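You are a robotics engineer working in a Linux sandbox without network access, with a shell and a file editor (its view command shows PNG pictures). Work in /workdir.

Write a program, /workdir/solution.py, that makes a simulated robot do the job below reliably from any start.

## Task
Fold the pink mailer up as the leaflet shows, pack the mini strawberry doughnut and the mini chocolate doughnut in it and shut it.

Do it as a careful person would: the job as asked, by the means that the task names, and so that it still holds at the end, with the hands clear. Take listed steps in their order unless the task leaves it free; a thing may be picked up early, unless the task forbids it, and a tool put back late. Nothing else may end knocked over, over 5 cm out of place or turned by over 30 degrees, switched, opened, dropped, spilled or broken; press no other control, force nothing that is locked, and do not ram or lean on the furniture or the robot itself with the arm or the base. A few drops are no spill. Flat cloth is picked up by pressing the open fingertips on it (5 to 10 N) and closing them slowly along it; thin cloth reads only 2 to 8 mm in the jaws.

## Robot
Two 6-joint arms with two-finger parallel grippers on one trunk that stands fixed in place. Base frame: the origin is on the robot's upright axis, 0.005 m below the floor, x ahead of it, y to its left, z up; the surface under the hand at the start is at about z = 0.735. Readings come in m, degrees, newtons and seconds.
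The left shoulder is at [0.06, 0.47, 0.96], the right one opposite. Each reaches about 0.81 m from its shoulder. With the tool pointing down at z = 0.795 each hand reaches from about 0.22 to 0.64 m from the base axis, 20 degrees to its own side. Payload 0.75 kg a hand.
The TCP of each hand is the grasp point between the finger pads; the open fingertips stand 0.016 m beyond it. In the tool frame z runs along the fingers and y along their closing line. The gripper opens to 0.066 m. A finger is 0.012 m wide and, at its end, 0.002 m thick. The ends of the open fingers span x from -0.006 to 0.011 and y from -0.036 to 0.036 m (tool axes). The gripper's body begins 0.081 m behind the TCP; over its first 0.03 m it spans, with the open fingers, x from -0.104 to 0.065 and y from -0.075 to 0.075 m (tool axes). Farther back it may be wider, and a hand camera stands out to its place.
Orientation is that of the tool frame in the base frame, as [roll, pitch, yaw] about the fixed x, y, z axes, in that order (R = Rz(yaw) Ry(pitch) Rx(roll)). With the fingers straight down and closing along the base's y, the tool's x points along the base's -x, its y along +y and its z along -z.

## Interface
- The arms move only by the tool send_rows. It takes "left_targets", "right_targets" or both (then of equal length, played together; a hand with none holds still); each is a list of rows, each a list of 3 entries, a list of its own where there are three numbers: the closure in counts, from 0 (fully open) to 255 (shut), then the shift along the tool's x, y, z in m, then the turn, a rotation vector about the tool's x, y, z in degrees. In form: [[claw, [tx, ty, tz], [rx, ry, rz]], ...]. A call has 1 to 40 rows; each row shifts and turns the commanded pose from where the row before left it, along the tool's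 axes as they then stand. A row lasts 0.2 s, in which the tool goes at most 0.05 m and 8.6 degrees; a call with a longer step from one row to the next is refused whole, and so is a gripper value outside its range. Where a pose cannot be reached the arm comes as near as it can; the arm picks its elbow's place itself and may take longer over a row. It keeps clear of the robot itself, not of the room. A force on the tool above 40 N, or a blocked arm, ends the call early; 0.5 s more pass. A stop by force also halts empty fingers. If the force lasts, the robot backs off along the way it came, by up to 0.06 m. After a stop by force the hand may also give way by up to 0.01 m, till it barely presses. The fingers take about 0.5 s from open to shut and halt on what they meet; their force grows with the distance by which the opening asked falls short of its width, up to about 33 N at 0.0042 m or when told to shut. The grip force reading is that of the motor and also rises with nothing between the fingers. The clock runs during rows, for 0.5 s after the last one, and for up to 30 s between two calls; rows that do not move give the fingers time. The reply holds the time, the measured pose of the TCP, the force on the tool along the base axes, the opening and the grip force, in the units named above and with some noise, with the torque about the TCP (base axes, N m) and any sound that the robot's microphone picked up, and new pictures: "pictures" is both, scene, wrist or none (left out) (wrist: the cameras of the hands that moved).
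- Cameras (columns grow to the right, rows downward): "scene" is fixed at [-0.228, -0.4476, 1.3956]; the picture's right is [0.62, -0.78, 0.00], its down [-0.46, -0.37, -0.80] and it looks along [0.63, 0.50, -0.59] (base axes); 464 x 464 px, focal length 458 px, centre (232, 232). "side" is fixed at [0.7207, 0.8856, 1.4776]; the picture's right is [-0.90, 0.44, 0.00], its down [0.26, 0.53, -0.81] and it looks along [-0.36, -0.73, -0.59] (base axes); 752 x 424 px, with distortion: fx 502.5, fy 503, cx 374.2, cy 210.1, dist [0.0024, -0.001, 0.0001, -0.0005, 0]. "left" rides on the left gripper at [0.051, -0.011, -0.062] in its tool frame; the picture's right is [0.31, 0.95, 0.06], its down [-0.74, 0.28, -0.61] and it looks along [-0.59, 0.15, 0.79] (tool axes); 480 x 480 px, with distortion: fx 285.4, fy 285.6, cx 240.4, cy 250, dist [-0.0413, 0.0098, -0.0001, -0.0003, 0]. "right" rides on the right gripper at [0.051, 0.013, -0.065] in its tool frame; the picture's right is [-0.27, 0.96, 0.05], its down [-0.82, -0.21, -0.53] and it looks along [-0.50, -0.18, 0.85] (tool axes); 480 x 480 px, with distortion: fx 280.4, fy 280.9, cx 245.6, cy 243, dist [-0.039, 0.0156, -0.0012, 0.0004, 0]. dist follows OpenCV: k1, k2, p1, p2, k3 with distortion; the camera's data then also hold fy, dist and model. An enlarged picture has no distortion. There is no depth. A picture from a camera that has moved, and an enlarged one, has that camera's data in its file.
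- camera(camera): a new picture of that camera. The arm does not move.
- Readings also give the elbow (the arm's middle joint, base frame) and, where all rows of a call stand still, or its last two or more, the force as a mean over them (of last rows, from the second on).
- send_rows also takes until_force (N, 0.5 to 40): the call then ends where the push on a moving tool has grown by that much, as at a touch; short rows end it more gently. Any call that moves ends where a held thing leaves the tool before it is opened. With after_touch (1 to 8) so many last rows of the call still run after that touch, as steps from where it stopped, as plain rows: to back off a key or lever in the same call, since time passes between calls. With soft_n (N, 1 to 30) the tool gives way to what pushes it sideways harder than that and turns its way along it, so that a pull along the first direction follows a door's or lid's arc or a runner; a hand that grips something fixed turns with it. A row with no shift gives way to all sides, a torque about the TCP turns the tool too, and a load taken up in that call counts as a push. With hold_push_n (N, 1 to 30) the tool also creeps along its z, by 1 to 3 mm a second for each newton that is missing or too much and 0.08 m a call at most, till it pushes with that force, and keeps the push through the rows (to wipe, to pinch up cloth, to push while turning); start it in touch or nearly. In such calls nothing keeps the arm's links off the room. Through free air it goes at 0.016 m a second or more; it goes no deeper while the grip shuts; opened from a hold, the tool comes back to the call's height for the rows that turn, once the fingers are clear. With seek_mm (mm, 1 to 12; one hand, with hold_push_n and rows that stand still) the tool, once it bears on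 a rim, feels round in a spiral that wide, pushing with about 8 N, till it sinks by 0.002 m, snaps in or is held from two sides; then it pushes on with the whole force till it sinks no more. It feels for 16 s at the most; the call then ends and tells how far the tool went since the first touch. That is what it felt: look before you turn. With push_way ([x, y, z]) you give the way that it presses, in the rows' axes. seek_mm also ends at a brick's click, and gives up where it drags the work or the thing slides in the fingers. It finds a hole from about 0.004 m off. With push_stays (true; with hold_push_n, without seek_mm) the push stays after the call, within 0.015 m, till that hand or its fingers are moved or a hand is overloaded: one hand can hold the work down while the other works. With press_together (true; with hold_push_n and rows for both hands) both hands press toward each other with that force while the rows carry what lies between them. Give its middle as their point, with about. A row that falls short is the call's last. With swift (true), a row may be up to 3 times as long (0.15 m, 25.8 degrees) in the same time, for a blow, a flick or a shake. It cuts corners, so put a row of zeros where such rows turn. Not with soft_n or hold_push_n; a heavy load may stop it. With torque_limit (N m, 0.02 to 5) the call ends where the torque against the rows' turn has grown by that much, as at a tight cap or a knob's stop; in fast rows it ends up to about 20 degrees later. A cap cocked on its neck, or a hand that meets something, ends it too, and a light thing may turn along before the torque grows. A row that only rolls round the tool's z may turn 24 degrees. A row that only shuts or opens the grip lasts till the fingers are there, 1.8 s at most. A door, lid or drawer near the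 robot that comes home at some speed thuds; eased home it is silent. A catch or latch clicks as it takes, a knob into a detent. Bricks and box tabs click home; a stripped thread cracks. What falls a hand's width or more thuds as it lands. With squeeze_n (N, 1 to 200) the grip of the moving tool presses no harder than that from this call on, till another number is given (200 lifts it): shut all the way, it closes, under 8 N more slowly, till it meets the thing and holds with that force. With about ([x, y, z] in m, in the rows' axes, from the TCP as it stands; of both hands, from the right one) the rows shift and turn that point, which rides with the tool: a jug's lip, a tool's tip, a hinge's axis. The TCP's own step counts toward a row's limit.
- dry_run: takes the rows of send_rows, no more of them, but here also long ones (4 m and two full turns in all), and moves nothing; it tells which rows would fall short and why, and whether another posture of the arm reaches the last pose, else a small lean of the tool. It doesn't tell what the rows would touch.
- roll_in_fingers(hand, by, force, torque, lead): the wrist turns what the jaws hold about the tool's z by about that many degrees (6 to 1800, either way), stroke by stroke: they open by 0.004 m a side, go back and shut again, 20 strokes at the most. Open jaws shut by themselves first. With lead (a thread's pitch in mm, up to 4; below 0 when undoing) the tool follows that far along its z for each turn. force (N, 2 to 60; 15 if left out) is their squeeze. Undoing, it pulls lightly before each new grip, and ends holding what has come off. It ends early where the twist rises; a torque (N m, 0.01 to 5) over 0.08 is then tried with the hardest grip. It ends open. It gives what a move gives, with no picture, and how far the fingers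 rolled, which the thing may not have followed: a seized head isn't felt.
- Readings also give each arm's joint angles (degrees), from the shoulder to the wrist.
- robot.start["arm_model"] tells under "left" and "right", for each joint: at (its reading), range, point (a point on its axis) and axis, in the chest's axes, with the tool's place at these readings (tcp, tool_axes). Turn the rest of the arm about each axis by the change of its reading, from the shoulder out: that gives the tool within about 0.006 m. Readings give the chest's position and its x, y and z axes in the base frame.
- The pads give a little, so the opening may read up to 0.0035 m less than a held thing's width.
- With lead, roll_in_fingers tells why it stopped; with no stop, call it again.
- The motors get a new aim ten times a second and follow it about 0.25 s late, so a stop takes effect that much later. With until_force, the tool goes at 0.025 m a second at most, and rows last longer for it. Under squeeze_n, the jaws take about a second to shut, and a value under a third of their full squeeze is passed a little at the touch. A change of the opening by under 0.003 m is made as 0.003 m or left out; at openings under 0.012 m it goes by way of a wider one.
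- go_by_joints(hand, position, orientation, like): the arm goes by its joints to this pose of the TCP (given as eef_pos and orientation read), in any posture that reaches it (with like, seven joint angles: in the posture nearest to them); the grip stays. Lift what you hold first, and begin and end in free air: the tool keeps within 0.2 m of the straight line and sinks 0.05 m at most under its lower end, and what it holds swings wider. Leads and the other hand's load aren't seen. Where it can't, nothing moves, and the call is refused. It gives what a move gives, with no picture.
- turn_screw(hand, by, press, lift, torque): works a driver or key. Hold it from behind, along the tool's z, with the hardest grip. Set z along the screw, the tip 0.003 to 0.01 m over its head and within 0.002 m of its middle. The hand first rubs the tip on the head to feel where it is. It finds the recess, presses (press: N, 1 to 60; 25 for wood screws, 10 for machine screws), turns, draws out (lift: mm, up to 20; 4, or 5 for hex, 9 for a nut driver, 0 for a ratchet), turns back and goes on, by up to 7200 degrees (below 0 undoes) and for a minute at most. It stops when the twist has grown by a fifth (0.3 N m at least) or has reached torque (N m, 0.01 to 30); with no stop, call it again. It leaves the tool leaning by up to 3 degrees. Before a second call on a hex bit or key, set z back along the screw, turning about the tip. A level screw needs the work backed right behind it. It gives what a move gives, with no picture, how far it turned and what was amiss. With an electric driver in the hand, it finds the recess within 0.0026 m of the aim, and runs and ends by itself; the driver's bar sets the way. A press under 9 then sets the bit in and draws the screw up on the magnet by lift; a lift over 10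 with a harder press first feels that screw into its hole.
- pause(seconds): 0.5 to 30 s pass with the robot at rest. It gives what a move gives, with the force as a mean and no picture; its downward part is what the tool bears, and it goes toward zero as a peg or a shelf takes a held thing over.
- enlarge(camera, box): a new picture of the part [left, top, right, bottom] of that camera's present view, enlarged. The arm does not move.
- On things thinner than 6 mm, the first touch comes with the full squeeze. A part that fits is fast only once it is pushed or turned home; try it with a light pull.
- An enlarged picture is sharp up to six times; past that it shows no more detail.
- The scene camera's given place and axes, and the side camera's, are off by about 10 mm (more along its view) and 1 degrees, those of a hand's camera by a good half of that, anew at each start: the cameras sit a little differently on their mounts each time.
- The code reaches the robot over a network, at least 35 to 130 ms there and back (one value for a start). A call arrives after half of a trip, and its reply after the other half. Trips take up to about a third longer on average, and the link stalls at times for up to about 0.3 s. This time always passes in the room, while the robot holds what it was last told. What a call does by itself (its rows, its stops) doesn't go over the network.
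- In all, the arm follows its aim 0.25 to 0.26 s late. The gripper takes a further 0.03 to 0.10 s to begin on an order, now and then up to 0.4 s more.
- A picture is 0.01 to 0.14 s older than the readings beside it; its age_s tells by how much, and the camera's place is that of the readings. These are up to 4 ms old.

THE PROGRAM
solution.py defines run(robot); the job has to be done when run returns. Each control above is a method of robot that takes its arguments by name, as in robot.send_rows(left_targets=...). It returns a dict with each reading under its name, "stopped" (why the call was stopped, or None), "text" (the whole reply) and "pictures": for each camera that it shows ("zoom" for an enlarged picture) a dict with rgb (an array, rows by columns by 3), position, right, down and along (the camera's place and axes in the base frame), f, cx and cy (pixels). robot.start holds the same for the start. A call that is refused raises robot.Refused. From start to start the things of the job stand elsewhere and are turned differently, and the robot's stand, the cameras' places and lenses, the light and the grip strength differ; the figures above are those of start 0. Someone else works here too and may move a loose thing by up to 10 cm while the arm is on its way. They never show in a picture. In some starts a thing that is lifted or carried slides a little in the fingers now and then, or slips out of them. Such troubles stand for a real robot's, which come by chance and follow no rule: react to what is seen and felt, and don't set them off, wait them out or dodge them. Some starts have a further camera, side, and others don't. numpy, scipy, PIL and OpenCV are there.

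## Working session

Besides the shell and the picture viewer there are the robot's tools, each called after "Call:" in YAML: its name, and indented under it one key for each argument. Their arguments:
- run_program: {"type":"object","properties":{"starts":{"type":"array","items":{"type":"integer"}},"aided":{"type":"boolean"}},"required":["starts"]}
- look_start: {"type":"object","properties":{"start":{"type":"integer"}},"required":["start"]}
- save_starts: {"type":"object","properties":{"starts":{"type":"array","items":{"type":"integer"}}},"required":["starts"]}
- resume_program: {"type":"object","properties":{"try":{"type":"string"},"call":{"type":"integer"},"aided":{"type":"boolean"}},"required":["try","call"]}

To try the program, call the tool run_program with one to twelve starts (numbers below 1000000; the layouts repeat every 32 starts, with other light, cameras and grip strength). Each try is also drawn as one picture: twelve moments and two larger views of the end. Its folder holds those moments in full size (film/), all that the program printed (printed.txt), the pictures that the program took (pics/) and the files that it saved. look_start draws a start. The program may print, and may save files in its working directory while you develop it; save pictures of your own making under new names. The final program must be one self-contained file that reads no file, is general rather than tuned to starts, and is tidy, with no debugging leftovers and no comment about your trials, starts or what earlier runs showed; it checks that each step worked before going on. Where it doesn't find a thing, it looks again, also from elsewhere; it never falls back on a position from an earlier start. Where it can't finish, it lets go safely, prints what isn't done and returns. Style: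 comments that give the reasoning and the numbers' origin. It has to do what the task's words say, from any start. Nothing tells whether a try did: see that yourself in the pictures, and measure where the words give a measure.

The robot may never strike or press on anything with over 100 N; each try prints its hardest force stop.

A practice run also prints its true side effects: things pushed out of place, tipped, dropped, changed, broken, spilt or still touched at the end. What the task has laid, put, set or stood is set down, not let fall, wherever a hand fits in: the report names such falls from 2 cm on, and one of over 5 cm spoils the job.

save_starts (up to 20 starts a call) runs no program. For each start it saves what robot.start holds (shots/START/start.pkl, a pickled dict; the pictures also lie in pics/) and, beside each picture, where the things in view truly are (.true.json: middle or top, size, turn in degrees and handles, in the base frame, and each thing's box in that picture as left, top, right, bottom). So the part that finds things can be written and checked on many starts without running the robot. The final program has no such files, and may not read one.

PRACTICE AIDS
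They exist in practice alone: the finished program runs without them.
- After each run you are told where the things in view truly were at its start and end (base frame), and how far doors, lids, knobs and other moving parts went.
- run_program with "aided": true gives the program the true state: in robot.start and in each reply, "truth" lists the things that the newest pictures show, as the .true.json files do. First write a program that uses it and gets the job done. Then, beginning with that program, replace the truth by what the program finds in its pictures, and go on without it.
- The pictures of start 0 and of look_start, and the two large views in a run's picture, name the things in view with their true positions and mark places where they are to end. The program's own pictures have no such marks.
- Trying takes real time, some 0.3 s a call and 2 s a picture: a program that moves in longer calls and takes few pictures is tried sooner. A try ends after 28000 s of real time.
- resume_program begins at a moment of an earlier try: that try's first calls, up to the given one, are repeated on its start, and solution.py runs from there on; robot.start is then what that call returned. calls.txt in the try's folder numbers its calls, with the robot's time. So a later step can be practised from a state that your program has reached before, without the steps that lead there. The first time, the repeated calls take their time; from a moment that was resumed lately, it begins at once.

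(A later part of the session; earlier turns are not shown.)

View /workdir/pics/m.png

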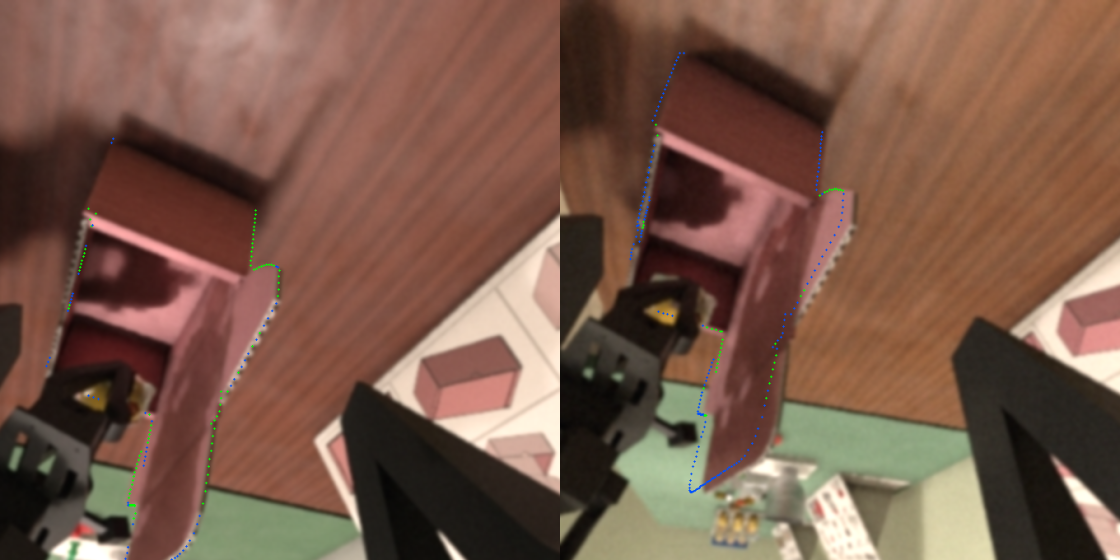

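Call:
run_program:
  starts: [97,98,129,130,131,138,142,145,146,150,156,158]

```text
start 97: the program ran to its end; ended at 1468 s after 708 calls; force stops 0; side effects: none; picture: runs/075_start97/film.png
truly, at the start (base frame, m): pink mailer middle [0.282, 0.1, 0.727], turned -78.0 degrees; mini strawberry doughnut middle [0.438, -0.132, 0.74], turned -66.0 degrees; pink mailer inside top [0.286, 0.101, 0.729], turned -78.0 degrees; mini chocolate doughnut middle [0.461, 0.337, 0.74], turned 117.0 degrees; pink mailer right wall top middle [0.318, -0.064, 0.727], turned to -0.0 degrees (shut 90.0, open 0.0); pink mailer right outer wall middle [0.31, -0.026, 0.727], turned to -0.0 degrees (shut 90.0, open 0.0); pink mailer left lid wing middle [0.419, 0.24, 0.727], turned to 0.0 degrees (shut 90.0, open 0.0); pink mailer right back ear middle [0.386, 0.009, 0.727], turned to 0.0 degrees (shut 90.0, open 0.0); pink mailer right inner wall middle [0.326, -0.101, 0.727], turned to -0.0 degrees (shut 90.0, open 0.0); pink mailer left back ear middle [0.338, 0.226, 0.727], turned to 0.0 degrees (shut 90.0, open 0.0); pink mailer right front ear middle [0.226, -0.026, 0.727], turned to -0.0 degrees (shut 90.0, open 0.0); pink mailer right lid wing middle [0.465, 0.03, 0.727], turned to 0.0 degrees (shut 90.0, open 0.0); pink mailer lid middle [0.443, 0.135, 0.727], turned to -0.0 degrees (shut 90.0, open 0.0); pink mailer left outer wall middle [0.255, 0.226, 0.727], turned to -0.0 degrees (shut 90.0, open 0.0); pink mailer left wall top middle [0.246, 0.264, 0.727], turned to -0.0 degrees (shut 90.0, open 0.0); pink mailer back wall middle [0.363, 0.118, 0.727], turned to -0.0 degrees (shut 90.0, open 0.0)
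truly, at the end (base frame, m): pink mailer middle [0.35, 0.042, 0.727], turned -87.0 degrees; mini strawberry doughnut middle [0.348, 0.004, 0.743], turned -88.0 degrees; pink mailer inside top [0.354, 0.042, 0.729], turned -87.0 degrees; mini chocolate doughnut middle [0.347, 0.08, 0.743], turned 95.0 degrees; pink mailer left wall top middle [0.346, 0.132, 0.798], turned to 94.8 degrees (shut 90.0, open 0.0); pink mailer right wall top middle [0.354, -0.048, 0.798], turned to 94.1 degrees (shut 90.0, open 0.0); pink mailer left outer wall middle [0.346, 0.135, 0.763], turned to 89.6 degrees (shut 90.0, open 0.0); pink mailer right outer wall middle [0.354, -0.052, 0.763], turned to 89.6 degrees (shut 90.0, open 0.0); pink mailer left lid wing middle [0.349, 0.119, 0.771], turned to 101.2 degrees (shut 90.0, open 0.0); pink mailer left inner wall middle [0.346, 0.128, 0.763], turned to 84.6 degrees (shut 90.0, open 0.0); pink mailer right lid wing middle [0.356, -0.036, 0.771], turned to 99.1 degrees (shut 90.0, open 0.0); pink mailer left front ear middle [0.319, 0.13, 0.761], turned to 89.4 degrees (shut 90.0, open 0.0); pink mailer right front ear middle [0.327, -0.05, 0.761], turned to 89.4 degrees (shut 90.0, open 0.0); pink mailer left back ear middle [0.372, 0.133, 0.761], turned to 89.4 degrees (shut 90.0, open 0.0); pink mailer right inner wall middle [0.354, -0.045, 0.763], turned to 85.3 degrees (shut 90.0, open 0.0); pink mailer right back ear middle [0.38, -0.047, 0.761], turned to 89.4 degrees (shut 90.0, open 0.0)
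truly, parts that move: pink mailer right wall top turns from 90 (shut) to 0 (open) degrees: -0 at the start, -0 to 99.5 on the way, 94.1 at the end; pink mailer right outer wall turns from 90 (shut) to 0 (open) degrees: -0 at the start, -0 to 90.6 on the way, 89.6 at the end; pink mailer left lid wing turns from 90 (shut) to 0 (open) degrees: 0 at the start, -1.3 to 172 on the way, 101.2 at the end; pink mailer right back ear turns from 90 (shut) to 0 (open) degrees: 0 at the start, -2.1 to 155.8 on the way, 89.4 at the end; pink mailer right inner wall turns from 90 (shut) to 0 (open) degrees: -0 at the start, -0 to 110.2 on the way, 85.3 at the end; pink mailer left back ear turns from 90 (shut) to 0 (open) degrees: 0 at the start, -2.3 to 155.8 on the way, 89.4 at the end; pink mailer right front ear turns from 90 (shut) to 0 (open) degrees: -0 at the start, -0.1 to 161.9 on the way, 89.4 at the end; pink mailer right lid wing turns from 90 (shut) to 0 (open) degrees: 0 at the start, -15.4 to 168.6 on the way, 99.1 at the end

start 98: the program ran to its end; ended at 1413 s after 653 calls; force stops 0; side effects: none; picture: runs/075_start98/film.png
truly, at the start (base frame, m): pink mailer middle [0.271, -0.044, 0.729], turned -91.0 degrees; mini strawberry doughnut middle [0.351, -0.298, 0.741], turned 116.0 degrees; pink mailer inside top [0.275, -0.044, 0.73], turned -91.0 degrees; mini chocolate doughnut middle [0.452, 0.161, 0.741], turned 64.0 degrees; pink mailer left back ear middle [0.355, 0.065, 0.729], turned to 0.0 degrees (shut 90.0, open 0.0); pink mailer left outer wall middle [0.274, 0.085, 0.729], turned to -0.0 degrees (shut 90.0, open 0.0); pink mailer left wall top middle [0.275, 0.124, 0.729], turned to -0.0 degrees (shut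 90.0, open 0.0); pink mailer left lid wing middle [0.437, 0.06, 0.729], turned to 0.0 degrees (shut 90.0, open 0.0); pink mailer left inner wall middle [0.276, 0.162, 0.729], turned to -0.0 degrees (shut 90.0, open 0.0); pink mailer back wall middle [0.354, -0.046, 0.729], turned to -0.0 degrees (shut 90.0, open 0.0); pink mailer left front ear middle [0.192, 0.069, 0.729], turned to -0.0 degrees (shut 90.0, open 0.0); pink mailer lid middle [0.435, -0.048, 0.729], turned to -0.0 degrees (shut 90.0, open 0.0); leaflet middle [0.635, -0.167, 0.86], turned -101.0 degrees; pink mailer right lid wing middle [0.431, -0.156, 0.729], turned to 0.0 degrees (shut 90.0, open 0.0); pink mailer right back ear middle [0.35, -0.157, 0.729], turned to 0.0 degrees (shut 90.0, open 0.0); pink mailer right inner wall middle [0.266, -0.25, 0.729], turned to -0.0 degrees (shut 90.0, open 0.0)
truly, at the end (base frame, m): pink mailer middle [0.368, 0.046, 0.729], turned -91.0 degrees; mini strawberry doughnut middle [0.37, 0.008, 0.744], turned 175.0 degrees; pink mailer inside top [0.372, 0.046, 0.73], turned -91.0 degrees; mini chocolate doughnut middle [0.371, 0.087, 0.744], turned 92.0 degrees; pink mailer right wall top middle [0.366, -0.044, 0.799], turned to 94.8 degrees (shut 90.0, open 0.0); pink mailer left wall top middle [0.37, 0.137, 0.799], turned to 94.7 degrees (shut 90.0, open 0.0); pink mailer right outer wall middle [0.366, -0.047, 0.764], turned to 89.6 degrees (shut 90.0, open 0.0); pink mailer right lid wing middle [0.369, -0.031, 0.772], turned to 101.1 degrees (shut 90.0, open 0.0); pink mailer right inner wall middle [0.366, -0.04, 0.764], turned to 84.6 degrees (shut 90.0, open 0.0); pink mailer left outer wall middle [0.37, 0.14, 0.764], turned to 89.6 degrees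 (shut 90.0, open 0.0); pink mailer right back ear middle [0.392, -0.044, 0.762], turned to 89.4 degrees (shut 90.0, open 0.0); pink mailer left lid wing middle [0.372, 0.124, 0.772], turned to 99.0 degrees (shut 90.0, open 0.0); pink mailer left inner wall middle [0.37, 0.133, 0.764], turned to 84.7 degrees (shut 90.0, open 0.0); pink mailer left back ear middle [0.396, 0.136, 0.762], turned to 89.4 degrees (shut 90.0, open 0.0); pink mailer lid middle [0.368, 0.046, 0.798], turned to 91.5 degrees (shut 90.0, open 0.0); pink mailer tuck flap middle [0.323, 0.047, 0.763], turned to 88.1 degrees (shut 90.0, open 0.0)
truly, parts that move: pink mailer left back ear turns from 90 (shut) to 0 (open) degrees: 0 at the start, -1 to 154.9 on the way, 89.4 at the end; pink mailer left outer wall turns from 90 (shut) to 0 (open) degrees: -0 at the start, -0 to 90.6 on the way, 89.6 at the end; pink mailer left wall top turns from 90 (shut) to 0 (open) degrees: -0 at the start, -0 to 99.5 on the way, 94.7 at the end; pink mailer left lid wing turns from 90 (shut) to 0 (open) degrees: 0 at the start, -16.2 to 168.4 on the way, 99 at the end; pink mailer left inner wall turns from 90 (shut) to 0 (open) degrees: -0 at the start, -0 to 106.7 on the way, 84.7 at the end; pink mailer back wall turns from 90 (shut) to 0 (open) degrees: -0 at the start, -0 to 135.4 on the way, 91.1 at the end; pink mailer left front ear turns from 90 (shut) to 0 (open) degrees: -0 at the start, -1.2 to 163.1 on the way, 89.4 at the end; pink mailer lid turns from 90 (shut) to 0 (open) degrees: -0 at the start, -2.7 to 91.5 on the way, 91.5 at the end

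start 129: the program ran to its end; ended at 1415 s after 708 calls; force stops 0; side effects: none; picture: runs/075_start129/film.png
truly, at the start (base frame, m): pink mailer middle [0.282, 0.1, 0.738], turned -78.0 degrees; mini strawberry doughnut middle [0.438, -0.132, 0.751], turned -66.0 degrees; pink mailer inside top [0.286, 0.101, 0.74], turned -78.0 degrees; mini chocolate doughnut middle [0.461, 0.337, 0.751], turned 117.0 degrees; pink mailer left lid wing middle [0.419, 0.24, 0.738], turned to 0.0 degrees (shut 90.0, open 0.0); pink mailer left back ear middle [0.338, 0.226, 0.738], turned to 0.0 degrees (shut 90.0, open 0.0); pink mailer right outer wall middle [0.31, -0.026, 0.738], turned to -0.0 degrees (shut 90.0, open 0.0); pink mailer right wall top middle [0.318, -0.064, 0.738], turned to -0.0 degrees (shut 90.0, open 0.0); pink mailer left inner wall middle [0.238, 0.301, 0.738], turned to -0.0 degrees (shut 90.0, open 0.0); pink mailer right front ear middle [0.226, -0.026, 0.738], turned to -0.0 degrees (shut 90.0, open 0.0); pink mailer left wall top middle [0.246, 0.264, 0.738], turned to -0.0 degrees (shut 90.0, open 0.0); pink mailer right inner wall middle [0.326, -0.101, 0.738], turned to -0.0 degrees (shut 90.0, open 0.0); pink mailer left outer wall middle [0.255, 0.226, 0.738], turned to -0.0 degrees (shut 90.0, open 0.0); pink mailer right back ear middle [0.386, 0.009, 0.738], turned to 0.0 degrees (shut 90.0, open 0.0); pink mailer front wall middle [0.201, 0.082, 0.738], turned to -0.0 degrees (shut 90.0, open 0.0); pink mailer lid middle [0.443, 0.135, 0.738], turned to -0.0 degrees (shut 90.0, open 0.0)
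truly, at the end (base frame, m): pink mailer middle [0.35, 0.043, 0.738], turned -88.0 degrees; mini strawberry doughnut middle [0.352, 0.004, 0.754], turned -2.0 degrees; pink mailer inside top [0.354, 0.043, 0.74], turned -88.0 degrees; mini chocolate doughnut middle [0.351, 0.086, 0.754], turned 93.0 degrees; pink mailer left wall top middle [0.347, 0.133, 0.809], turned to 94.8 degrees (shut 90.0, open 0.0); pink mailer right wall top middle [0.353, -0.047, 0.809], turned to 94.7 degrees (shut 90.0, open 0.0); pink mailer left outer wall middle [0.347, 0.137, 0.774], turned to 89.6 degrees (shut 90.0, open 0.0); pink mailer left lid wing middle [0.35, 0.12, 0.782], turned to 101.1 degrees (shut 90.0, open 0.0); pink mailer left inner wall middle [0.347, 0.13, 0.774], turned to 84.6 degrees (shut 90.0, open 0.0); pink mailer right outer wall middle [0.353, -0.05, 0.774], turned to 89.6 degrees (shut 90.0, open 0.0); pink mailer left back ear middle [0.373, 0.134, 0.772], turned to 89.4 degrees (shut 90.0, open 0.0); pink mailer right lid wing middle [0.355, -0.034, 0.782], turned to 99.7 degrees (shut 90.0, open 0.0); pink mailer right front ear middle [0.326, -0.048, 0.773], turned to 89.4 degrees (shut 90.0, open 0.0); pink mailer right inner wall middle [0.353, -0.043, 0.774], turned to 84.7 degrees (shut 90.0, open 0.0); pink mailer right back ear middle [0.379, -0.046, 0.772], turned to 89.4 degrees (shut 90.0, open 0.0); pink mailer lid middle [0.35, 0.043, 0.807], turned to 91.5 degrees (shut 90.0, open 0.0)
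truly, parts that move: pink mailer left lid wing turns from 90 (shut) to 0 (open) degrees: 0 at the start, -3.6 to 172 on the way, 101.1 at the end; pink mailer left back ear turns from 90 (shut) to 0 (open) degrees: 0 at the start, -2.6 to 156.7 on the way, 89.4 at the end; pink mailer right outer wall turns from 90 (shut) to 0 (open) degrees: -0 at the start, -0 to 90.5 on the way, 89.6 at the end; pink mailer right wall top turns from 90 (shut) to 0 (open) degrees: -0 at the start, -0.1 to 99.7 on the way, 94.7 at the end; pink mailer left inner wall turns from 90 (shut) to 0 (open) degrees: -0 at the start, -0.1 to 99.9 on the way, 84.6 at the end; pink mailer right front ear turns from 90 (shut) to 0 (open) degrees: -0 at the start, -0.3 to 158.7 on the way, 89.4 at the end; pink mailer left wall top turns from 90 (shut) to 0 (open) degrees: -0 at the start, -0.2 to 99.1 on the way, 94.8 at the end; pink mailer right inner wall turns from 90 (shut) to 0 (open) degrees: -0 at the start, -0 to 99.8 on the way, 84.7 at the end

start 130: the program ran to its end; ended at 1395 s after 656 calls; force stops 0; side effects: none; picture: runs/075_start130/film.png
truly, at the start (base frame, m): pink mailer middle [0.271, -0.044, 0.723], turned -91.0 degrees; mini strawberry doughnut middle [0.351, -0.298, 0.736], turned 116.0 degrees; pink mailer inside top [0.275, -0.044, 0.725], turned -91.0 degrees; mini chocolate doughnut middle [0.452, 0.161, 0.736], turned 64.0 degrees; pink mailer right lid wing middle [0.431, -0.156, 0.723], turned to 0.0 degrees (shut 90.0, open 0.0); leaflet middle [0.635, -0.167, 0.854], turned -101.0 degrees; pink mailer right back ear middle [0.35, -0.157, 0.723], turned to 0.0 degrees (shut 90.0, open 0.0); pink mailer right inner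 wall middle [0.266, -0.25, 0.723], turned to -0.0 degrees (shut 90.0, open 0.0); pink mailer right wall top middle [0.267, -0.212, 0.723], turned to -0.0 degrees (shut 90.0, open 0.0); pink mailer right outer wall middle [0.268, -0.173, 0.723], turned to -0.0 degrees (shut 90.0, open 0.0); pink mailer left back ear middle [0.355, 0.065, 0.723], turned to 0.0 degrees (shut 90.0, open 0.0); pink mailer left wall top middle [0.275, 0.124, 0.723], turned to -0.0 degrees (shut 90.0, open 0.0); pink mailer left outer wall middle [0.274, 0.085, 0.723], turned to -0.0 degrees (shut 90.0, open 0.0); pink mailer left inner wall middle [0.276, 0.162, 0.723], turned to -0.0 degrees (shut 90.0, open 0.0); pink mailer lid middle [0.435, -0.048, 0.723], turned to -0.0 degrees (shut 90.0, open 0.0); pink mailer left lid wing middle [0.437, 0.06, 0.723], turned to 0.0 degrees (shut 90.0, open 0.0)
truly, at the end (base frame, m): pink mailer middle [0.369, 0.049, 0.723], turned -92.0 degrees; mini strawberry doughnut middle [0.369, 0.013, 0.739], turned 177.0 degrees; pink mailer inside top [0.373, 0.049, 0.725], turned -92.0 degrees; mini chocolate doughnut middle [0.369, 0.087, 0.739], turned 90.0 degrees; pink mailer right wall top middle [0.366, -0.041, 0.794], turned to 94.8 degrees (shut 90.0, open 0.0); pink mailer left wall top middle [0.371, 0.139, 0.794], turned to 90.8 degrees (shut 90.0, open 0.0); pink mailer right outer wall middle [0.366, -0.045, 0.759], turned to 89.6 degrees (shut 90.0, open 0.0); pink mailer right lid wing middle [0.369, -0.028, 0.767], turned to 101.1 degrees (shut 90.0, open 0.0); pink mailer right inner wall middle [0.366, -0.038, 0.759], turned to 84.6 degrees (shut 90.0, open 0.0); pink mailer right front ear middle [0.339, -0.041, 0.757], turned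 to 89.4 degrees (shut 90.0, open 0.0); pink mailer left outer wall middle [0.371, 0.142, 0.759], turned to 89.6 degrees (shut 90.0, open 0.0); pink mailer right back ear middle [0.392, -0.042, 0.757], turned to 89.4 degrees (shut 90.0, open 0.0); pink mailer left lid wing middle [0.373, 0.127, 0.767], turned to 97.7 degrees (shut 90.0, open 0.0); pink mailer left front ear middle [0.344, 0.14, 0.757], turned to 89.4 degrees (shut 90.0, open 0.0); pink mailer left inner wall middle [0.371, 0.135, 0.76], turned to 88.6 degrees (shut 90.0, open 0.0); pink mailer left back ear middle [0.397, 0.138, 0.757], turned to 89.4 degrees (shut 90.0, open 0.0)
truly, parts that move: pink mailer right lid wing turns from 90 (shut) to 0 (open) degrees: 0 at the start, -3.2 to 172 on the way, 101.1 at the end; pink mailer right back ear turns from 90 (shut) to 0 (open) degrees: 0 at the start, -2 to 154.9 on the way, 89.4 at the end; pink mailer right inner wall turns from 90 (shut) to 0 (open) degrees: -0 at the start, -0 to 100.2 on the way, 84.6 at the end; pink mailer right wall top turns from 90 (shut) to 0 (open) degrees: -0 at the start, -0.1 to 99 on the way, 94.8 at the end; pink mailer right outer wall turns from 90 (shut) to 0 (open) degrees: -0 at the start, -0 to 90.5 on the way, 89.6 at the end; pink mailer left back ear turns from 90 (shut) to 0 (open) degrees: 0 at the start, -1.6 to 152.6 on the way, 89.4 at the end; pink mailer left wall top turns from 90 (shut) to 0 (open) degrees: -0 at the start, -0 to 99.5 on the way, 90.8 at the end; pink mailer left outer wall turns from 90 (shut) to 0 (open) degrees: -0 at the start, -0 to 90.5 on the way, 89.6 at the end

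start 131: the program ran to its end; ended at 1429 s after 711 calls; force stops 0; side effects: none; picture: runs/075_start131/film.png
truly, at the start (base frame, m): pink mailer middle [0.233, 0.08, 0.741], turned -82.0 degrees; mini strawberry doughnut middle [0.396, -0.195, 0.754], turned -90.0 degrees; pink mailer inside top [0.237, 0.081, 0.742], turned -82.0 degrees; mini chocolate doughnut middle [0.33, 0.315, 0.754], turned 62.0 degrees; pink mailer right back ear middle [0.328, -0.019, 0.741], turned to 0.0 degrees (shut 90.0, open 0.0); pink mailer right wall top middle [0.255, -0.086, 0.741], turned to -0.0 degrees (shut 90.0, open 0.0); pink mailer right lid wing middle [0.409, -0.005, 0.741], turned to 0.0 degrees (shut 90.0, open 0.0); pink mailer right outer wall middle [0.25, -0.048, 0.741], turned to -0.0 degrees (shut 90.0, open 0.0); pink mailer right inner wall middle [0.26, -0.124, 0.741], turned to -0.0 degrees (shut 90.0, open 0.0); pink mailer left lid wing middle [0.381, 0.208, 0.741], turned to 0.0 degrees (shut 90.0, open 0.0); pink mailer left back ear middle [0.299, 0.201, 0.741], turned to 0.0 degrees (shut 90.0, open 0.0); pink mailer back wall middle [0.316, 0.091, 0.741], turned to -0.0 degrees (shut 90.0, open 0.0); pink mailer left inner wall middle [0.206, 0.284, 0.741], turned to -0.0 degrees (shut 90.0, open 0.0); pink mailer right front ear middle [0.167, -0.04, 0.741], turned to -0.0 degrees (shut 90.0, open 0.0); pink mailer lid middle [0.396, 0.102, 0.741], turned to -0.0 degrees (shut 90.0, open 0.0); pink mailer left wall top middle [0.211, 0.247, 0.741], turned to -0.0 degrees (shut 90.0, open 0.0)
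truly, at the end (base frame, m): pink mailer middle [0.365, 0.003, 0.741], turned -87.0 degrees; mini strawberry doughnut middle [0.371, -0.034, 0.757], turned -89.0 degrees; pink mailer inside top [0.369, 0.003, 0.742], turned -87.0 degrees; mini chocolate doughnut middle [0.362, 0.038, 0.757], turned -84.0 degrees; pink mailer left wall top middle [0.361, 0.093, 0.812], turned to 94.8 degrees (shut 90.0, open 0.0); pink mailer right wall top middle [0.37, -0.087, 0.812], turned to 94.7 degrees (shut 90.0, open 0.0); pink mailer left outer wall middle [0.361, 0.096, 0.777], turned to 89.6 degrees (shut 90.0, open 0.0); pink mailer left lid wing middle [0.364, 0.08, 0.784], turned to 101.2 degrees (shut 90.0, open 0.0); pink mailer left inner wall middle [0.361, 0.089, 0.777], turned to 84.6 degrees (shut 90.0, open 0.0); pink mailer left back ear middle [0.387, 0.094, 0.774], turned to 89.4 degrees (shut 90.0, open 0.0); pink mailer right outer wall middle [0.37, -0.091, 0.777], turned to 89.6 degrees (shut 90.0, open 0.0); pink mailer right lid wing middle [0.372, -0.075, 0.784], turned to 98.9 degrees (shut 90.0, open 0.0); pink mailer right inner wall middle [0.37, -0.083, 0.777], turned to 84.7 degrees (shut 90.0, open 0.0); pink mailer right back ear middle [0.396, -0.086, 0.774], turned to 89.4 degrees (shut 90.0, open 0.0); pink mailer lid middle [0.366, 0.003, 0.81], turned to 91.5 degrees (shut 90.0, open 0.0); pink mailer tuck flap middle [0.321, 0.001, 0.776], turned to 88.1 degrees (shut 90.0, open 0.0)
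truly, parts that move: pink mailer right back ear turns from 90 (shut) to 0 (open) degrees: 0 at the start, -4.1 to 154 on the way, 89.4 at the end; pink mailer right wall top turns from 90 (shut) to 0 (open) degrees: -0 at the start, -0 to 99.5 on the way, 94.7 at the end; pink mailer right lid wing turns from 90 (shut) to 0 (open) degrees: 0 at the start, -12.9 to 168.6 on the way, 98.9 at the end; pink mailer right outer wall turns from 90 (shut) to 0 (open) degrees: -0 at the start, -0 to 90.5 on the way, 89.6 at the end; pink mailer right inner wall turns from 90 (shut) to 0 (open) degrees: -0 at the start, -0.1 to 100.6 on the way, 84.7 at the end; pink mailer left lid wing turns from 90 (shut) to 0 (open) degrees: 0 at the start, -1.6 to 172 on the way, 101.2 at the end; pink mailer left back ear turns from 90 (shut) to 0 (open) degrees: 0 at the start, -3.2 to 153.9 on the way, 89.4 at the end; pink mailer back wall turns from 90 (shut) to 0 (open) degrees: -0 at the start, -0 to 136.9 on the way, 91.1 at the end

start 138: the program ran to its end; ended at 1387 s after 660 calls; force stops 0; side effects: none; picture: runs/075_start138/film.png
truly, at the start (base frame, m): pink mailer middle [0.242, -0.035, 0.73], turned -76.0 degrees; mini strawberry doughnut middle [0.286, -0.34, 0.742], turned 97.0 degrees; pink mailer inside top [0.246, -0.034, 0.731], turned -76.0 degrees; mini chocolate doughnut middle [0.485, 0.202, 0.742], turned 133.0 degrees; pink mailer right inner wall middle [0.291, -0.234, 0.73], turned to -0.0 degrees (shut 90.0, open 0.0); pink mailer right wall top middle [0.282, -0.197, 0.73], turned to -0.0 degrees (shut 90.0, open 0.0); pink mailer right back ear middle [0.347, -0.122, 0.73], turned to 0.0 degrees (shut 90.0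, open 0.0); pink mailer right outer wall middle [0.273, -0.16, 0.73], turned to -0.0 degrees (shut 90.0, open 0.0); pink mailer right lid wing middle [0.426, -0.1, 0.73], turned to 0.0 degrees (shut 90.0, open 0.0); pink mailer right front ear middle [0.19, -0.162, 0.73], turned to -0.0 degrees (shut 90.0, open 0.0); leaflet middle [0.643, -0.198, 0.861], turned -104.0 degrees; pink mailer back wall middle [0.322, -0.014, 0.73], turned to -0.0 degrees (shut 90.0, open 0.0); pink mailer lid middle [0.401, 0.005, 0.73], turned to -0.0 degrees (shut 90.0, open 0.0); pink mailer front wall middle [0.161, -0.055, 0.73], turned to -0.0 degrees (shut 90.0, open 0.0); pink mailer tuck flap middle [0.477, 0.024, 0.73], turned to -0.0 degrees (shut 90.0, open 0.0); pink mailer left back ear middle [0.294, 0.093, 0.73], turned to 0.0 degrees (shut 90.0, open 0.0)
truly, at the end (base frame, m): pink mailer middle [0.363, -0.001, 0.73], turned -94.0 degrees; mini strawberry doughnut middle [0.372, -0.049, 0.745], turned -179.0 degrees; pink mailer inside top [0.367, -0.001, 0.731], turned -94.0 degrees; mini chocolate doughnut middle [0.364, 0.032, 0.745], turned 176.0 degrees; pink mailer right wall top middle [0.357, -0.091, 0.8], turned to 94.8 degrees (shut 90.0, open 0.0); pink mailer left wall top middle [0.369, 0.089, 0.8], turned to 94.7 degrees (shut 90.0, open 0.0); pink mailer right outer wall middle [0.357, -0.094, 0.765], turned to 89.6 degrees (shut 90.0, open 0.0); pink mailer left outer wall middle [0.369, 0.092, 0.765], turned to 89.6 degrees (shut 90.0, open 0.0); pink mailer right lid wing middle [0.361, -0.08, 0.773], turned to 96.2 degrees (shut 90.0, open 0.0); pink mailer left lid wing middle [0.37, 0.077, 0.773], turned to 98.5 degrees (shut 90.0, open 0.0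); pink mailer right inner wall middle [0.358, -0.087, 0.765], turned to 84.6 degrees (shut 90.0, open 0.0); pink mailer left inner wall middle [0.368, 0.085, 0.765], turned to 84.7 degrees (shut 90.0, open 0.0); pink mailer right front ear middle [0.33, -0.089, 0.764], turned to 89.4 degrees (shut 90.0, open 0.0); pink mailer right back ear middle [0.383, -0.093, 0.763], turned to 89.4 degrees (shut 90.0, open 0.0); pink mailer left back ear middle [0.395, 0.087, 0.763], turned to 89.4 degrees (shut 90.0, open 0.0); pink mailer lid middle [0.363, -0.001, 0.799], turned to 91.5 degrees (shut 90.0, open 0.0)
truly, parts that move: pink mailer right inner wall turns from 90 (shut) to 0 (open) degrees: -0 at the start, -0 to 106.6 on the way, 84.6 at the end; pink mailer right wall top turns from 90 (shut) to 0 (open) degrees: -0 at the start, -0 to 99.3 on the way, 94.8 at the end; pink mailer right back ear turns from 90 (shut) to 0 (open) degrees: 0 at the start, -2.7 to 158.4 on the way, 89.4 at the end; pink mailer right outer wall turns from 90 (shut) to 0 (open) degrees: -0 at the start, -0 to 90.5 on the way, 89.6 at the end; pink mailer right lid wing turns from 90 (shut) to 0 (open) degrees: 0 at the start, -1 to 169.8 on the way, 96.2 at the end; pink mailer right front ear turns from 90 (shut) to 0 (open) degrees: -0 at the start, -0.5 to 162.4 on the way, 89.4 at the end; pink mailer back wall turns from 90 (shut) to 0 (open) degrees: -0 at the start, -0 to 136.3 on the way, 91.1 at the end; pink mailer lid turns from 90 (shut) to 0 (open) degrees: -0 at the start, -3.3 to 91.5 on the way, 91.5 at the end

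start 142: the program ran to its end; ended at 1538 s after 728 calls; force stops 0; side effects: none; picture: runs/075_start142/film.png
truly, at the start (base frame, m): pink mailer middle [0.274, -0.198, 0.737], turned -95.0 degrees; mini strawberry doughnut middle [0.462, -0.446, 0.75], turned 130.0 degrees; pink mailer inside top [0.278, -0.199, 0.739], turned -95.0 degrees; mini chocolate doughnut middle [0.479, 0.036, 0.75], turned 135.0 degrees; pink mailer right inner wall middle [0.257, -0.403, 0.737], turned to -0.0 degrees (shut 90.0, open 0.0); pink mailer right wall top middle [0.26, -0.366, 0.737], turned to -0.0 degrees (shut 90.0, open 0.0); pink mailer right outer wall middle [0.263, -0.327, 0.737], turned to -0.0 degrees (shut 90.0, open 0.0); pink mailer right back ear middle [0.346, -0.316, 0.737], turned to 0.0 degrees (shut 90.0, open 0.0); pink mailer right lid wing middle [0.428, -0.32, 0.737], turned to 0.0 degrees (shut 90.0, open 0.0); pink mailer right front ear middle [0.184, -0.302, 0.737], turned to -0.0 degrees (shut 90.0, open 0.0); hopper lid middle [0.27, -0.742, 0.753], turned -94.0 degrees; pink mailer back wall middle [0.357, -0.205, 0.737], turned to -0.0 degrees (shut 90.0, open 0.0); pink mailer lid middle [0.438, -0.212, 0.737], turned to -0.0 degrees (shut 90.0, open 0.0); pink mailer front wall middle [0.192, -0.191, 0.737], turned to -0.0 degrees (shut 90.0, open 0.0); pink mailer tuck flap middle [0.515, -0.219, 0.737], turned to -0.0 degrees (shut 90.0, open 0.0)
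truly, at the end (base frame, m): pink mailer middle [0.356, -0.032, 0.738], turned -92.0 degrees; mini strawberry doughnut middle [0.356, -0.07, 0.753], turned 85.0 degrees; pink mailer inside top [0.36, -0.032, 0.739], turned -92.0 degrees; mini chocolate doughnut middle [0.358, 0.008, 0.753], turned 179.0 degrees; pink mailer right wall top middle [0.353, -0.122, 0.808], turned to 94.8 degrees (shut 90.0, open 0.0); pink mailer left wall top middle [0.359, 0.058, 0.808], turned to 94.7 degrees (shut 90.0, open 0.0); pink mailer right outer wall middle [0.353, -0.125, 0.773], turned to 89.6 degrees (shut 90.0, open 0.0); pink mailer right lid wing middle [0.356, -0.109, 0.781], turned to 100.2 degrees (shut 90.0, open 0.0); pink mailer right inner wall middle [0.353, -0.118, 0.773], turned to 84.6 degrees (shut 90.0, open 0.0); pink mailer right front ear middle [0.326, -0.121, 0.772], turned to 89.4 degrees (shut 90.0, open 0.0); pink mailer left outer wall middle [0.359, 0.061, 0.773], turned to 89.6 degrees (shut 90.0, open 0.0); pink mailer right back ear middle [0.379, -0.123, 0.771], turned to 89.4 degrees (shut 90.0, open 0.0); pink mailer left lid wing middle [0.361, 0.045, 0.781], turned to 100.1 degrees (shut 90.0, open 0.0); pink mailer left front ear middle [0.332, 0.059, 0.772], turned to 89.4 degrees (shut 90.0, open 0.0); pink mailer left inner wall middle [0.359, 0.054, 0.773], turned to 84.7 degrees (shut 90.0, open 0.0); pink mailer left back ear middle [0.385, 0.057, 0.771], turned to 89.4 degrees (shut 90.0, open 0.0)
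truly, parts that move: pink mailer right inner wall turns from 90 (shut) to 0 (open) degrees: -0 at the start, -0 to 107.6 on the way, 84.6 at the end; pink mailer right wall top turns from 90 (shut) to 0 (open) degrees: -0 at the start, -0.1 to 99.1 on the way, 94.8 at the end; pink mailer right outer wall turns from 90 (shut) to 0 (open) degrees: -0 at the start, -0 to 90.6 on the way, 89.6 at the end; pink mailer right back ear turns from 90 (shut) to 0 (open) degrees: 0 at the start, -1.8 to 156.9 on the way, 89.4 at the end; pink mailer right lid wing turns from 90 (shut) to 0 (open) degrees: 0 at the start, -1.7 to 170.6 on the way, 100.2 at the end; pink mailer right front ear turns from 90 (shut) to 0 (open) degrees: -0 at the start, -1.7 to 162.1 on the way, 89.4 at the end; pink mailer back wall turns from 90 (shut) to 0 (open) degrees: -0 at the start, -0 to 135.8 on the way, 91.1 at the end; pink mailer lid turns from 90 (shut) to 0 (open) degrees: -0 at the start, -3 to 91.5 on the way, 91.5 at the end

start 145: the program ran to its end; ended at 1294 s after 618 calls; force stops 0; side effects: none; picture: runs/075_start145/film.png
truly, at the start (base frame, m): pink mailer middle [0.315, 0.11, 0.731], turned -82.0 degrees; mini strawberry doughnut middle [0.522, -0.174, 0.743], turned -171.0 degrees; pink mailer inside top [0.319, 0.11, 0.732], turned -82.0 degrees; mini chocolate doughnut middle [0.459, 0.32, 0.743], turned -112.0 degrees; hopper lid middle [0.41, -0.519, 0.746], turned -66.0 degrees; draining board middle [0.497, -0.7, 0.738], turned -87.0 degrees; pink mailer left back ear middle [0.381, 0.23, 0.731], turned to 0.0 degrees (shut 90.0, open 0.0); pink mailer left outer wall middle [0.298, 0.238, 0.731], turned to -0.0 degrees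 (shut 90.0, open 0.0); pink mailer left wall top middle [0.293, 0.276, 0.731], turned to -0.0 degrees (shut 90.0, open 0.0); pink mailer left lid wing middle [0.463, 0.238, 0.731], turned to 0.0 degrees (shut 90.0, open 0.0); pink mailer left inner wall middle [0.288, 0.314, 0.731], turned to -0.0 degrees (shut 90.0, open 0.0); filler base middle [0.489, -0.926, 0.76], turned -87.0 degrees; pink mailer back wall middle [0.398, 0.121, 0.731], turned to -0.0 degrees (shut 90.0, open 0.0); pink mailer lid middle [0.478, 0.131, 0.731], turned to -0.0 degrees (shut 90.0, open 0.0); pink mailer left front ear middle [0.22, 0.209, 0.731], turned to -0.0 degrees (shut 90.0, open 0.0); pink mailer tuck flap middle [0.555, 0.142, 0.731], turned to -0.0 degrees (shut 90.0, open 0.0)
truly, at the end (base frame, m): pink mailer middle [0.361, 0.03, 0.731], turned -91.0 degrees; mini strawberry doughnut middle [0.363, -0.004, 0.746], turned 176.0 degrees; pink mailer inside top [0.365, 0.03, 0.732], turned -91.0 degrees; mini chocolate doughnut middle [0.363, 0.069, 0.746], turned 179.0 degrees; pink mailer right wall top middle [0.359, -0.06, 0.801], turned to 94.8 degrees (shut 90.0, open 0.0); pink mailer left wall top middle [0.364, 0.12, 0.801], turned to 94.7 degrees (shut 90.0, open 0.0); pink mailer right outer wall middle [0.359, -0.063, 0.766], turned to 89.6 degrees (shut 90.0, open 0.0); pink mailer right lid wing middle [0.362, -0.047, 0.774], turned to 101.1 degrees (shut 90.0, open 0.0); pink mailer left outer wall middle [0.364, 0.124, 0.766], turned to 89.6 degrees (shut 90.0, open 0.0); pink mailer right inner wall middle [0.359, -0.056, 0.766], turned to 84.6 degrees (shut 90.0, open 0.0); pink mailer right front ear middle [0.332, -0.059, 0.765], turned to 89.4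 degrees (shut 90.0, open 0.0); pink mailer left lid wing middle [0.366, 0.107, 0.774], turned to 100.5 degrees (shut 90.0, open 0.0); pink mailer left front ear middle [0.337, 0.121, 0.765], turned to 89.4 degrees (shut 90.0, open 0.0); pink mailer right back ear middle [0.385, -0.061, 0.764], turned to 89.4 degrees (shut 90.0, open 0.0); pink mailer left inner wall middle [0.364, 0.116, 0.766], turned to 84.7 degrees (shut 90.0, open 0.0); pink mailer left back ear middle [0.39, 0.12, 0.764], turned to 89.4 degrees (shut 90.0, open 0.0)
truly, parts that move: pink mailer left back ear turns from 90 (shut) to 0 (open) degrees: 0 at the start, -4 to 154.3 on the way, 89.4 at the end; pink mailer left outer wall turns from 90 (shut) to 0 (open) degrees: -0 at the start, -0 to 90.5 on the way, 89.6 at the end; pink mailer left wall top turns from 90 (shut) to 0 (open) degrees: -0 at the start, -0.1 to 99.4 on the way, 94.7 at the end; pink mailer left lid wing turns from 90 (shut) to 0 (open) degrees: 0 at the start, -17 to 171.1 on the way, 100.5 at the end; pink mailer left inner wall turns from 90 (shut) to 0 (open) degrees: -0 at the start, -0 to 106.1 on the way, 84.7 at the end; pink mailer back wall turns from 90 (shut) to 0 (open) degrees: -0 at the start, -0 to 136.8 on the way, 91.1 at the end; pink mailer lid turns from 90 (shut) to 0 (open) degrees: -0 at the start, -3 to 91.5 on the way, 91.5 at the end; pink mailer left front ear turns from 90 (shut) to 0 (open) degrees: -0 at the start, -0.9 to 163.6 on the way, 89.4 at the end

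start 146: the program ran to its end; ended at 1502 s after 753 calls; force stops 0; side effects: none; picture: runs/075_start146/film.png
truly, at the start (base frame, m): pink mailer middle [0.32, -0.154, 0.729], turned -99.0 degrees; mini strawberry doughnut middle [0.387, -0.396, 0.742], turned -79.0 degrees; pink mailer inside top [0.324, -0.155, 0.73], turned -99.0 degrees; mini chocolate doughnut middle [0.414, 0.118, 0.742], turned 59.0 degrees; pink mailer left front ear middle [0.258, -0.031, 0.729], turned to -0.0 degrees (shut 90.0, open 0.0); pink mailer left outer wall middle [0.341, -0.027, 0.729], turned to -0.0 degrees (shut 90.0, open 0.0); pink mailer left wall top middle [0.347, 0.012, 0.729], turned to -0.0 degrees (shut 90.0, open 0.0); pink mailer left inner wall middle [0.353, 0.049, 0.729], turned to -0.0 degrees (shut 90.0, open 0.0); pink mailer front wall middle [0.238, -0.14, 0.729], turned to -0.0 degrees (shut 90.0, open 0.0); pink mailer left back ear middle [0.418, -0.058, 0.729], turned to 0.0 degrees (shut 90.0, open 0.0); pink mailer back wall middle [0.402, -0.168, 0.729], turned to -0.0 degrees (shut 90.0, open 0.0); pink mailer left lid wing middle [0.498, -0.074, 0.729], turned to 0.0 degrees (shut 90.0, open 0.0); pink mailer right front ear middle [0.221, -0.25, 0.729], turned to -0.0 degrees (shut 90.0, open 0.0); pink mailer lid middle [0.482, -0.181, 0.729], turned to -0.0 degrees (shut 90.0, open 0.0); pink mailer right outer wall middle [0.298, -0.281, 0.729], turned to -0.0 degrees (shut 90.0, open 0.0); pink mailer right inner wall middle [0.286, -0.357, 0.729], turned to -0.0 degrees (shut 90.0, open 0.0)
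truly, at the end (base frame, m): pink mailer middle [0.352, -0.028, 0.729], turned -89.0 degrees; mini strawberry doughnut middle [0.358, -0.07, 0.745], turned -2.0 degrees; pink mailer inside top [0.356, -0.028, 0.73], turned -89.0 degrees; mini chocolate doughnut middle [0.352, 0.011, 0.745], turned 93.0 degrees; pink mailer left wall top middle [0.351, 0.062, 0.8], turned to 94.8 degrees (shut 90.0, open 0.0); pink mailer right wall top middle [0.353, -0.118, 0.8], turned to 94.4 degrees (shut 90.0, open 0.0); pink mailer left outer wall middle [0.351, 0.065, 0.765], turned to 89.6 degrees (shut 90.0, open 0.0); pink mailer left lid wing middle [0.354, 0.049, 0.773], turned to 100.6 degrees (shut 90.0, open 0.0); pink mailer left inner wall middle [0.351, 0.058, 0.765], turned to 84.6 degrees (shut 90.0, open 0.0); pink mailer left front ear middle [0.324, 0.062, 0.763], turned to 89.4 degrees (shut 90.0, open 0.0); pink mailer left back ear middle [0.377, 0.062, 0.762], turned to 89.4 degrees (shut 90.0, open 0.0); pink mailer right outer wall middle [0.353, -0.122, 0.765], turned to 89.6 degrees (shut 90.0, open 0.0); pink mailer right lid wing middle [0.355, -0.105, 0.773], turned to 101.1 degrees (shut 90.0, open 0.0); pink mailer right front ear middle [0.326, -0.119, 0.763], turned to 89.4 degrees (shut 90.0, open 0.0); pink mailer right inner wall middle [0.353, -0.115, 0.765], turned to 85.0 degrees (shut 90.0, open 0.0); pink mailer right back ear middle [0.379, -0.118, 0.762], turned to 89.4 degrees (shut 90.0, open 0.0)
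truly, parts that move: pink mailer left front ear turns from 90 (shut) to 0 (open) degrees: -0 at the start, -1.5 to 164.2 on the way, 89.4 at the end; pink mailer left outer wall turns from 90 (shut) to 0 (open) degrees: -0 at the start, -0 to 90.5 on the way, 89.6 at the end; pink mailer left wall top turns from 90 (shut) to 0 (open) degrees: -0 at the start, -0.4 to 99.2 on the way, 94.8 at the end; pink mailer left inner wall turns from 90 (shut) to 0 (open) degrees: -0 at the start, -0.4 to 108.7 on the way, 84.6 at the end; pink mailer front wall turns from 90 (shut) to 0 (open) degrees: -0 at the start, -0 to 135.6 on the way, 89.3 at the end; pink mailer left back ear turns from 90 (shut) to 0 (open) degrees: 0 at the start, -3 to 155 on the way, 89.4 at the end; pink mailer back wall turns from 90 (shut) to 0 (open) degrees: -0 at the start, -0 to 136.8 on the way, 91.1 at the end; pink mailer left lid wing turns from 90 (shut) to 0 (open) degrees: 0 at the start, -1.7 to 171.3 on the way, 100.6 at the end

start 150: the program ran to its end; ended at 2352 s after 1075 calls; force stops 0; side effects: none; picture: runs/075_start150/film.png
truly, at the start (base frame, m): pink mailer middle [0.26, 0.129, 0.741], turned -62.0 degrees; mini strawberry doughnut middle [0.236, 0.355, 0.754], turned 28.0 degrees; pink mailer inside top [0.264, 0.131, 0.742], turned -62.0 degrees; mini chocolate doughnut middle [0.458, -0.015, 0.754], turned 173.0 degrees; pink mailer right outer wall middle [0.321, 0.015, 0.741], turned to -0.0 degrees (shut 90.0, open 0.0); pink mailer right front ear middle [0.241, -0.007, 0.741], turned to -0.0 degrees (shut 90.0, open 0.0); pink mailer right wall top middle [0.34, -0.019, 0.741], turned to -0.0 degrees (shut 90.0, open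 0.0); pink mailer right inner wall middle [0.358, -0.053, 0.741], turned to -0.0 degrees (shut 90.0, open 0.0); pink mailer right back ear middle [0.384, 0.07, 0.741], turned to 0.0 degrees (shut 90.0, open 0.0); pink mailer front wall middle [0.187, 0.089, 0.741], turned to -0.0 degrees (shut 90.0, open 0.0); pink mailer back wall middle [0.334, 0.168, 0.741], turned to -0.0 degrees (shut 90.0, open 0.0); pink mailer right lid wing middle [0.455, 0.111, 0.741], turned to 0.0 degrees (shut 90.0, open 0.0); pink mailer lid middle [0.405, 0.207, 0.741], turned to -0.0 degrees (shut 90.0, open 0.0); pink mailer left front ear middle [0.136, 0.188, 0.741], turned to -0.0 degrees (shut 90.0, open 0.0); pink mailer left lid wing middle [0.353, 0.301, 0.741], turned to 0.0 degrees (shut 90.0, open 0.0); leaflet middle [0.564, 0.348, 0.872], turned -57.0 degrees
truly, at the end (base frame, m): pink mailer middle [0.337, -0.037, 0.741], turned -106.0 degrees; mini strawberry doughnut middle [0.348, -0.002, 0.757], turned -104.0 degrees; pink mailer inside top [0.341, -0.038, 0.743], turned -106.0 degrees; mini chocolate doughnut middle [0.568, -0.14, 0.754], turned 154.0 degrees; pink mailer right lid wing middle [0.351, -0.154, 0.857], turned to 0.1 degrees (shut 90.0, open 0.0); pink mailer left lid wing middle [0.413, 0.053, 0.857], turned to -1.5 degrees (shut 90.0, open 0.0); pink mailer tuck flap middle [0.381, -0.05, 0.936], turned to -0.0 degrees (shut 90.0, open 0.0); pink mailer right wall top middle [0.311, -0.123, 0.812], turned to 94.9 degrees (shut 90.0, open 0.0); pink mailer left wall top middle [0.362, 0.05, 0.812], turned to 94.8 degrees (shut 90.0, open 0.0); pink mailer lid middle [0.382, -0.05, 0.858], turned to 0.1 degrees (shut 90.0, open 0.0); pink mailer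 right back ear middle [0.337, -0.131, 0.775], turned to 89.4 degrees (shut 90.0, open 0.0); pink mailer right outer wall middle [0.31, -0.127, 0.777], turned to 89.6 degrees (shut 90.0, open 0.0); pink mailer left front ear middle [0.337, 0.057, 0.775], turned to 89.4 degrees (shut 90.0, open 0.0); pink mailer left outer wall middle [0.363, 0.053, 0.777], turned to 89.6 degrees (shut 90.0, open 0.0); pink mailer right inner wall middle [0.312, -0.12, 0.777], turned to 84.5 degrees (shut 90.0, open 0.0); pink mailer left inner wall middle [0.361, 0.046, 0.777], turned to 84.6 degrees (shut 90.0, open 0.0)
truly, parts that move: pink mailer right outer wall turns from 90 (shut) to 0 (open) degrees: -0 at the start, -0 to 90.4 on the way, 89.6 at the end; pink mailer right front ear turns from 90 (shut) to 0 (open) degrees: -0 at the start, -0.1 to 160.4 on the way, 89.4 at the end; pink mailer right wall top turns from 90 (shut) to 0 (open) degrees: -0 at the start, -0.1 to 99.1 on the way, 94.9 at the end; pink mailer right inner wall turns from 90 (shut) to 0 (open) degrees: -0 at the start, -0 to 109.5 on the way, 84.5 at the end; pink mailer right back ear turns from 90 (shut) to 0 (open) degrees: 0 at the start, -4.7 to 156.7 on the way, 89.4 at the end; pink mailer front wall turns from 90 (shut) to 0 (open) degrees: -0 at the start, -0 to 135.1 on the way, 90.1 at the end; pink mailer back wall turns from 90 (shut) to 0 (open) degrees: -0 at the start, -0 to 137.2 on the way, 90.3 at the end; pink mailer right lid wing turns from 90 (shut) to 0 (open) degrees: 0 at the start, 0 to 4.4 on the way, 0.1 at the end

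start 156: the program ran to its end; ended at 1648 s after 786 calls; force stops 0; side effects: none; picture: runs/075_start156/film.png
truly, at the start (base frame, m): pink mailer middle [0.379, -0.125, 0.721], turned -100.0 degrees; mini strawberry doughnut middle [0.507, 0.1, 0.734], turned 107.0 degrees; pink mailer inside top [0.383, -0.125, 0.723], turned -100.0 degrees; mini chocolate doughnut middle [0.533, -0.326, 0.734], turned -66.0 degrees; pink mailer right back ear middle [0.441, -0.247, 0.721], turned to 0.0 degrees (shut 90.0, open 0.0); pink mailer right lid wing middle [0.522, -0.258, 0.721], turned to 0.0 degrees (shut 90.0, open 0.0); pink mailer right wall top middle [0.351, -0.29, 0.721], turned to -0.0 degrees (shut 90.0, open 0.0); pink mailer right inner wall middle [0.345, -0.328, 0.721], turned to -0.0 degrees (shut 90.0, open 0.0); pink mailer right outer wall middle [0.358, -0.252, 0.721], turned to -0.0 degrees (shut 90.0, open 0.0); pink mailer left front ear middle [0.317, -0.002, 0.721], turned to -0.0 degrees (shut 90.0, open 0.0); pink mailer back wall middle [0.461, -0.139, 0.721], turned to -0.0 degrees (shut 90.0, open 0.0); pink mailer lid middle [0.541, -0.152, 0.721], turned to -0.0 degrees (shut 90.0, open 0.0); pink mailer left wall top middle [0.407, 0.041, 0.721], turned to -0.0 degrees (shut 90.0, open 0.0); pink mailer left outer wall middle [0.401, 0.003, 0.721], turned to -0.0 degrees (shut 90.0, open 0.0); pink mailer left inner wall middle [0.414, 0.078, 0.721], turned to -0.0 degrees (shut 90.0, open 0.0); pink mailer right front ear middle [0.281, -0.22, 0.721], turned to -0.0 degrees (shut 90.0, open 0.0)
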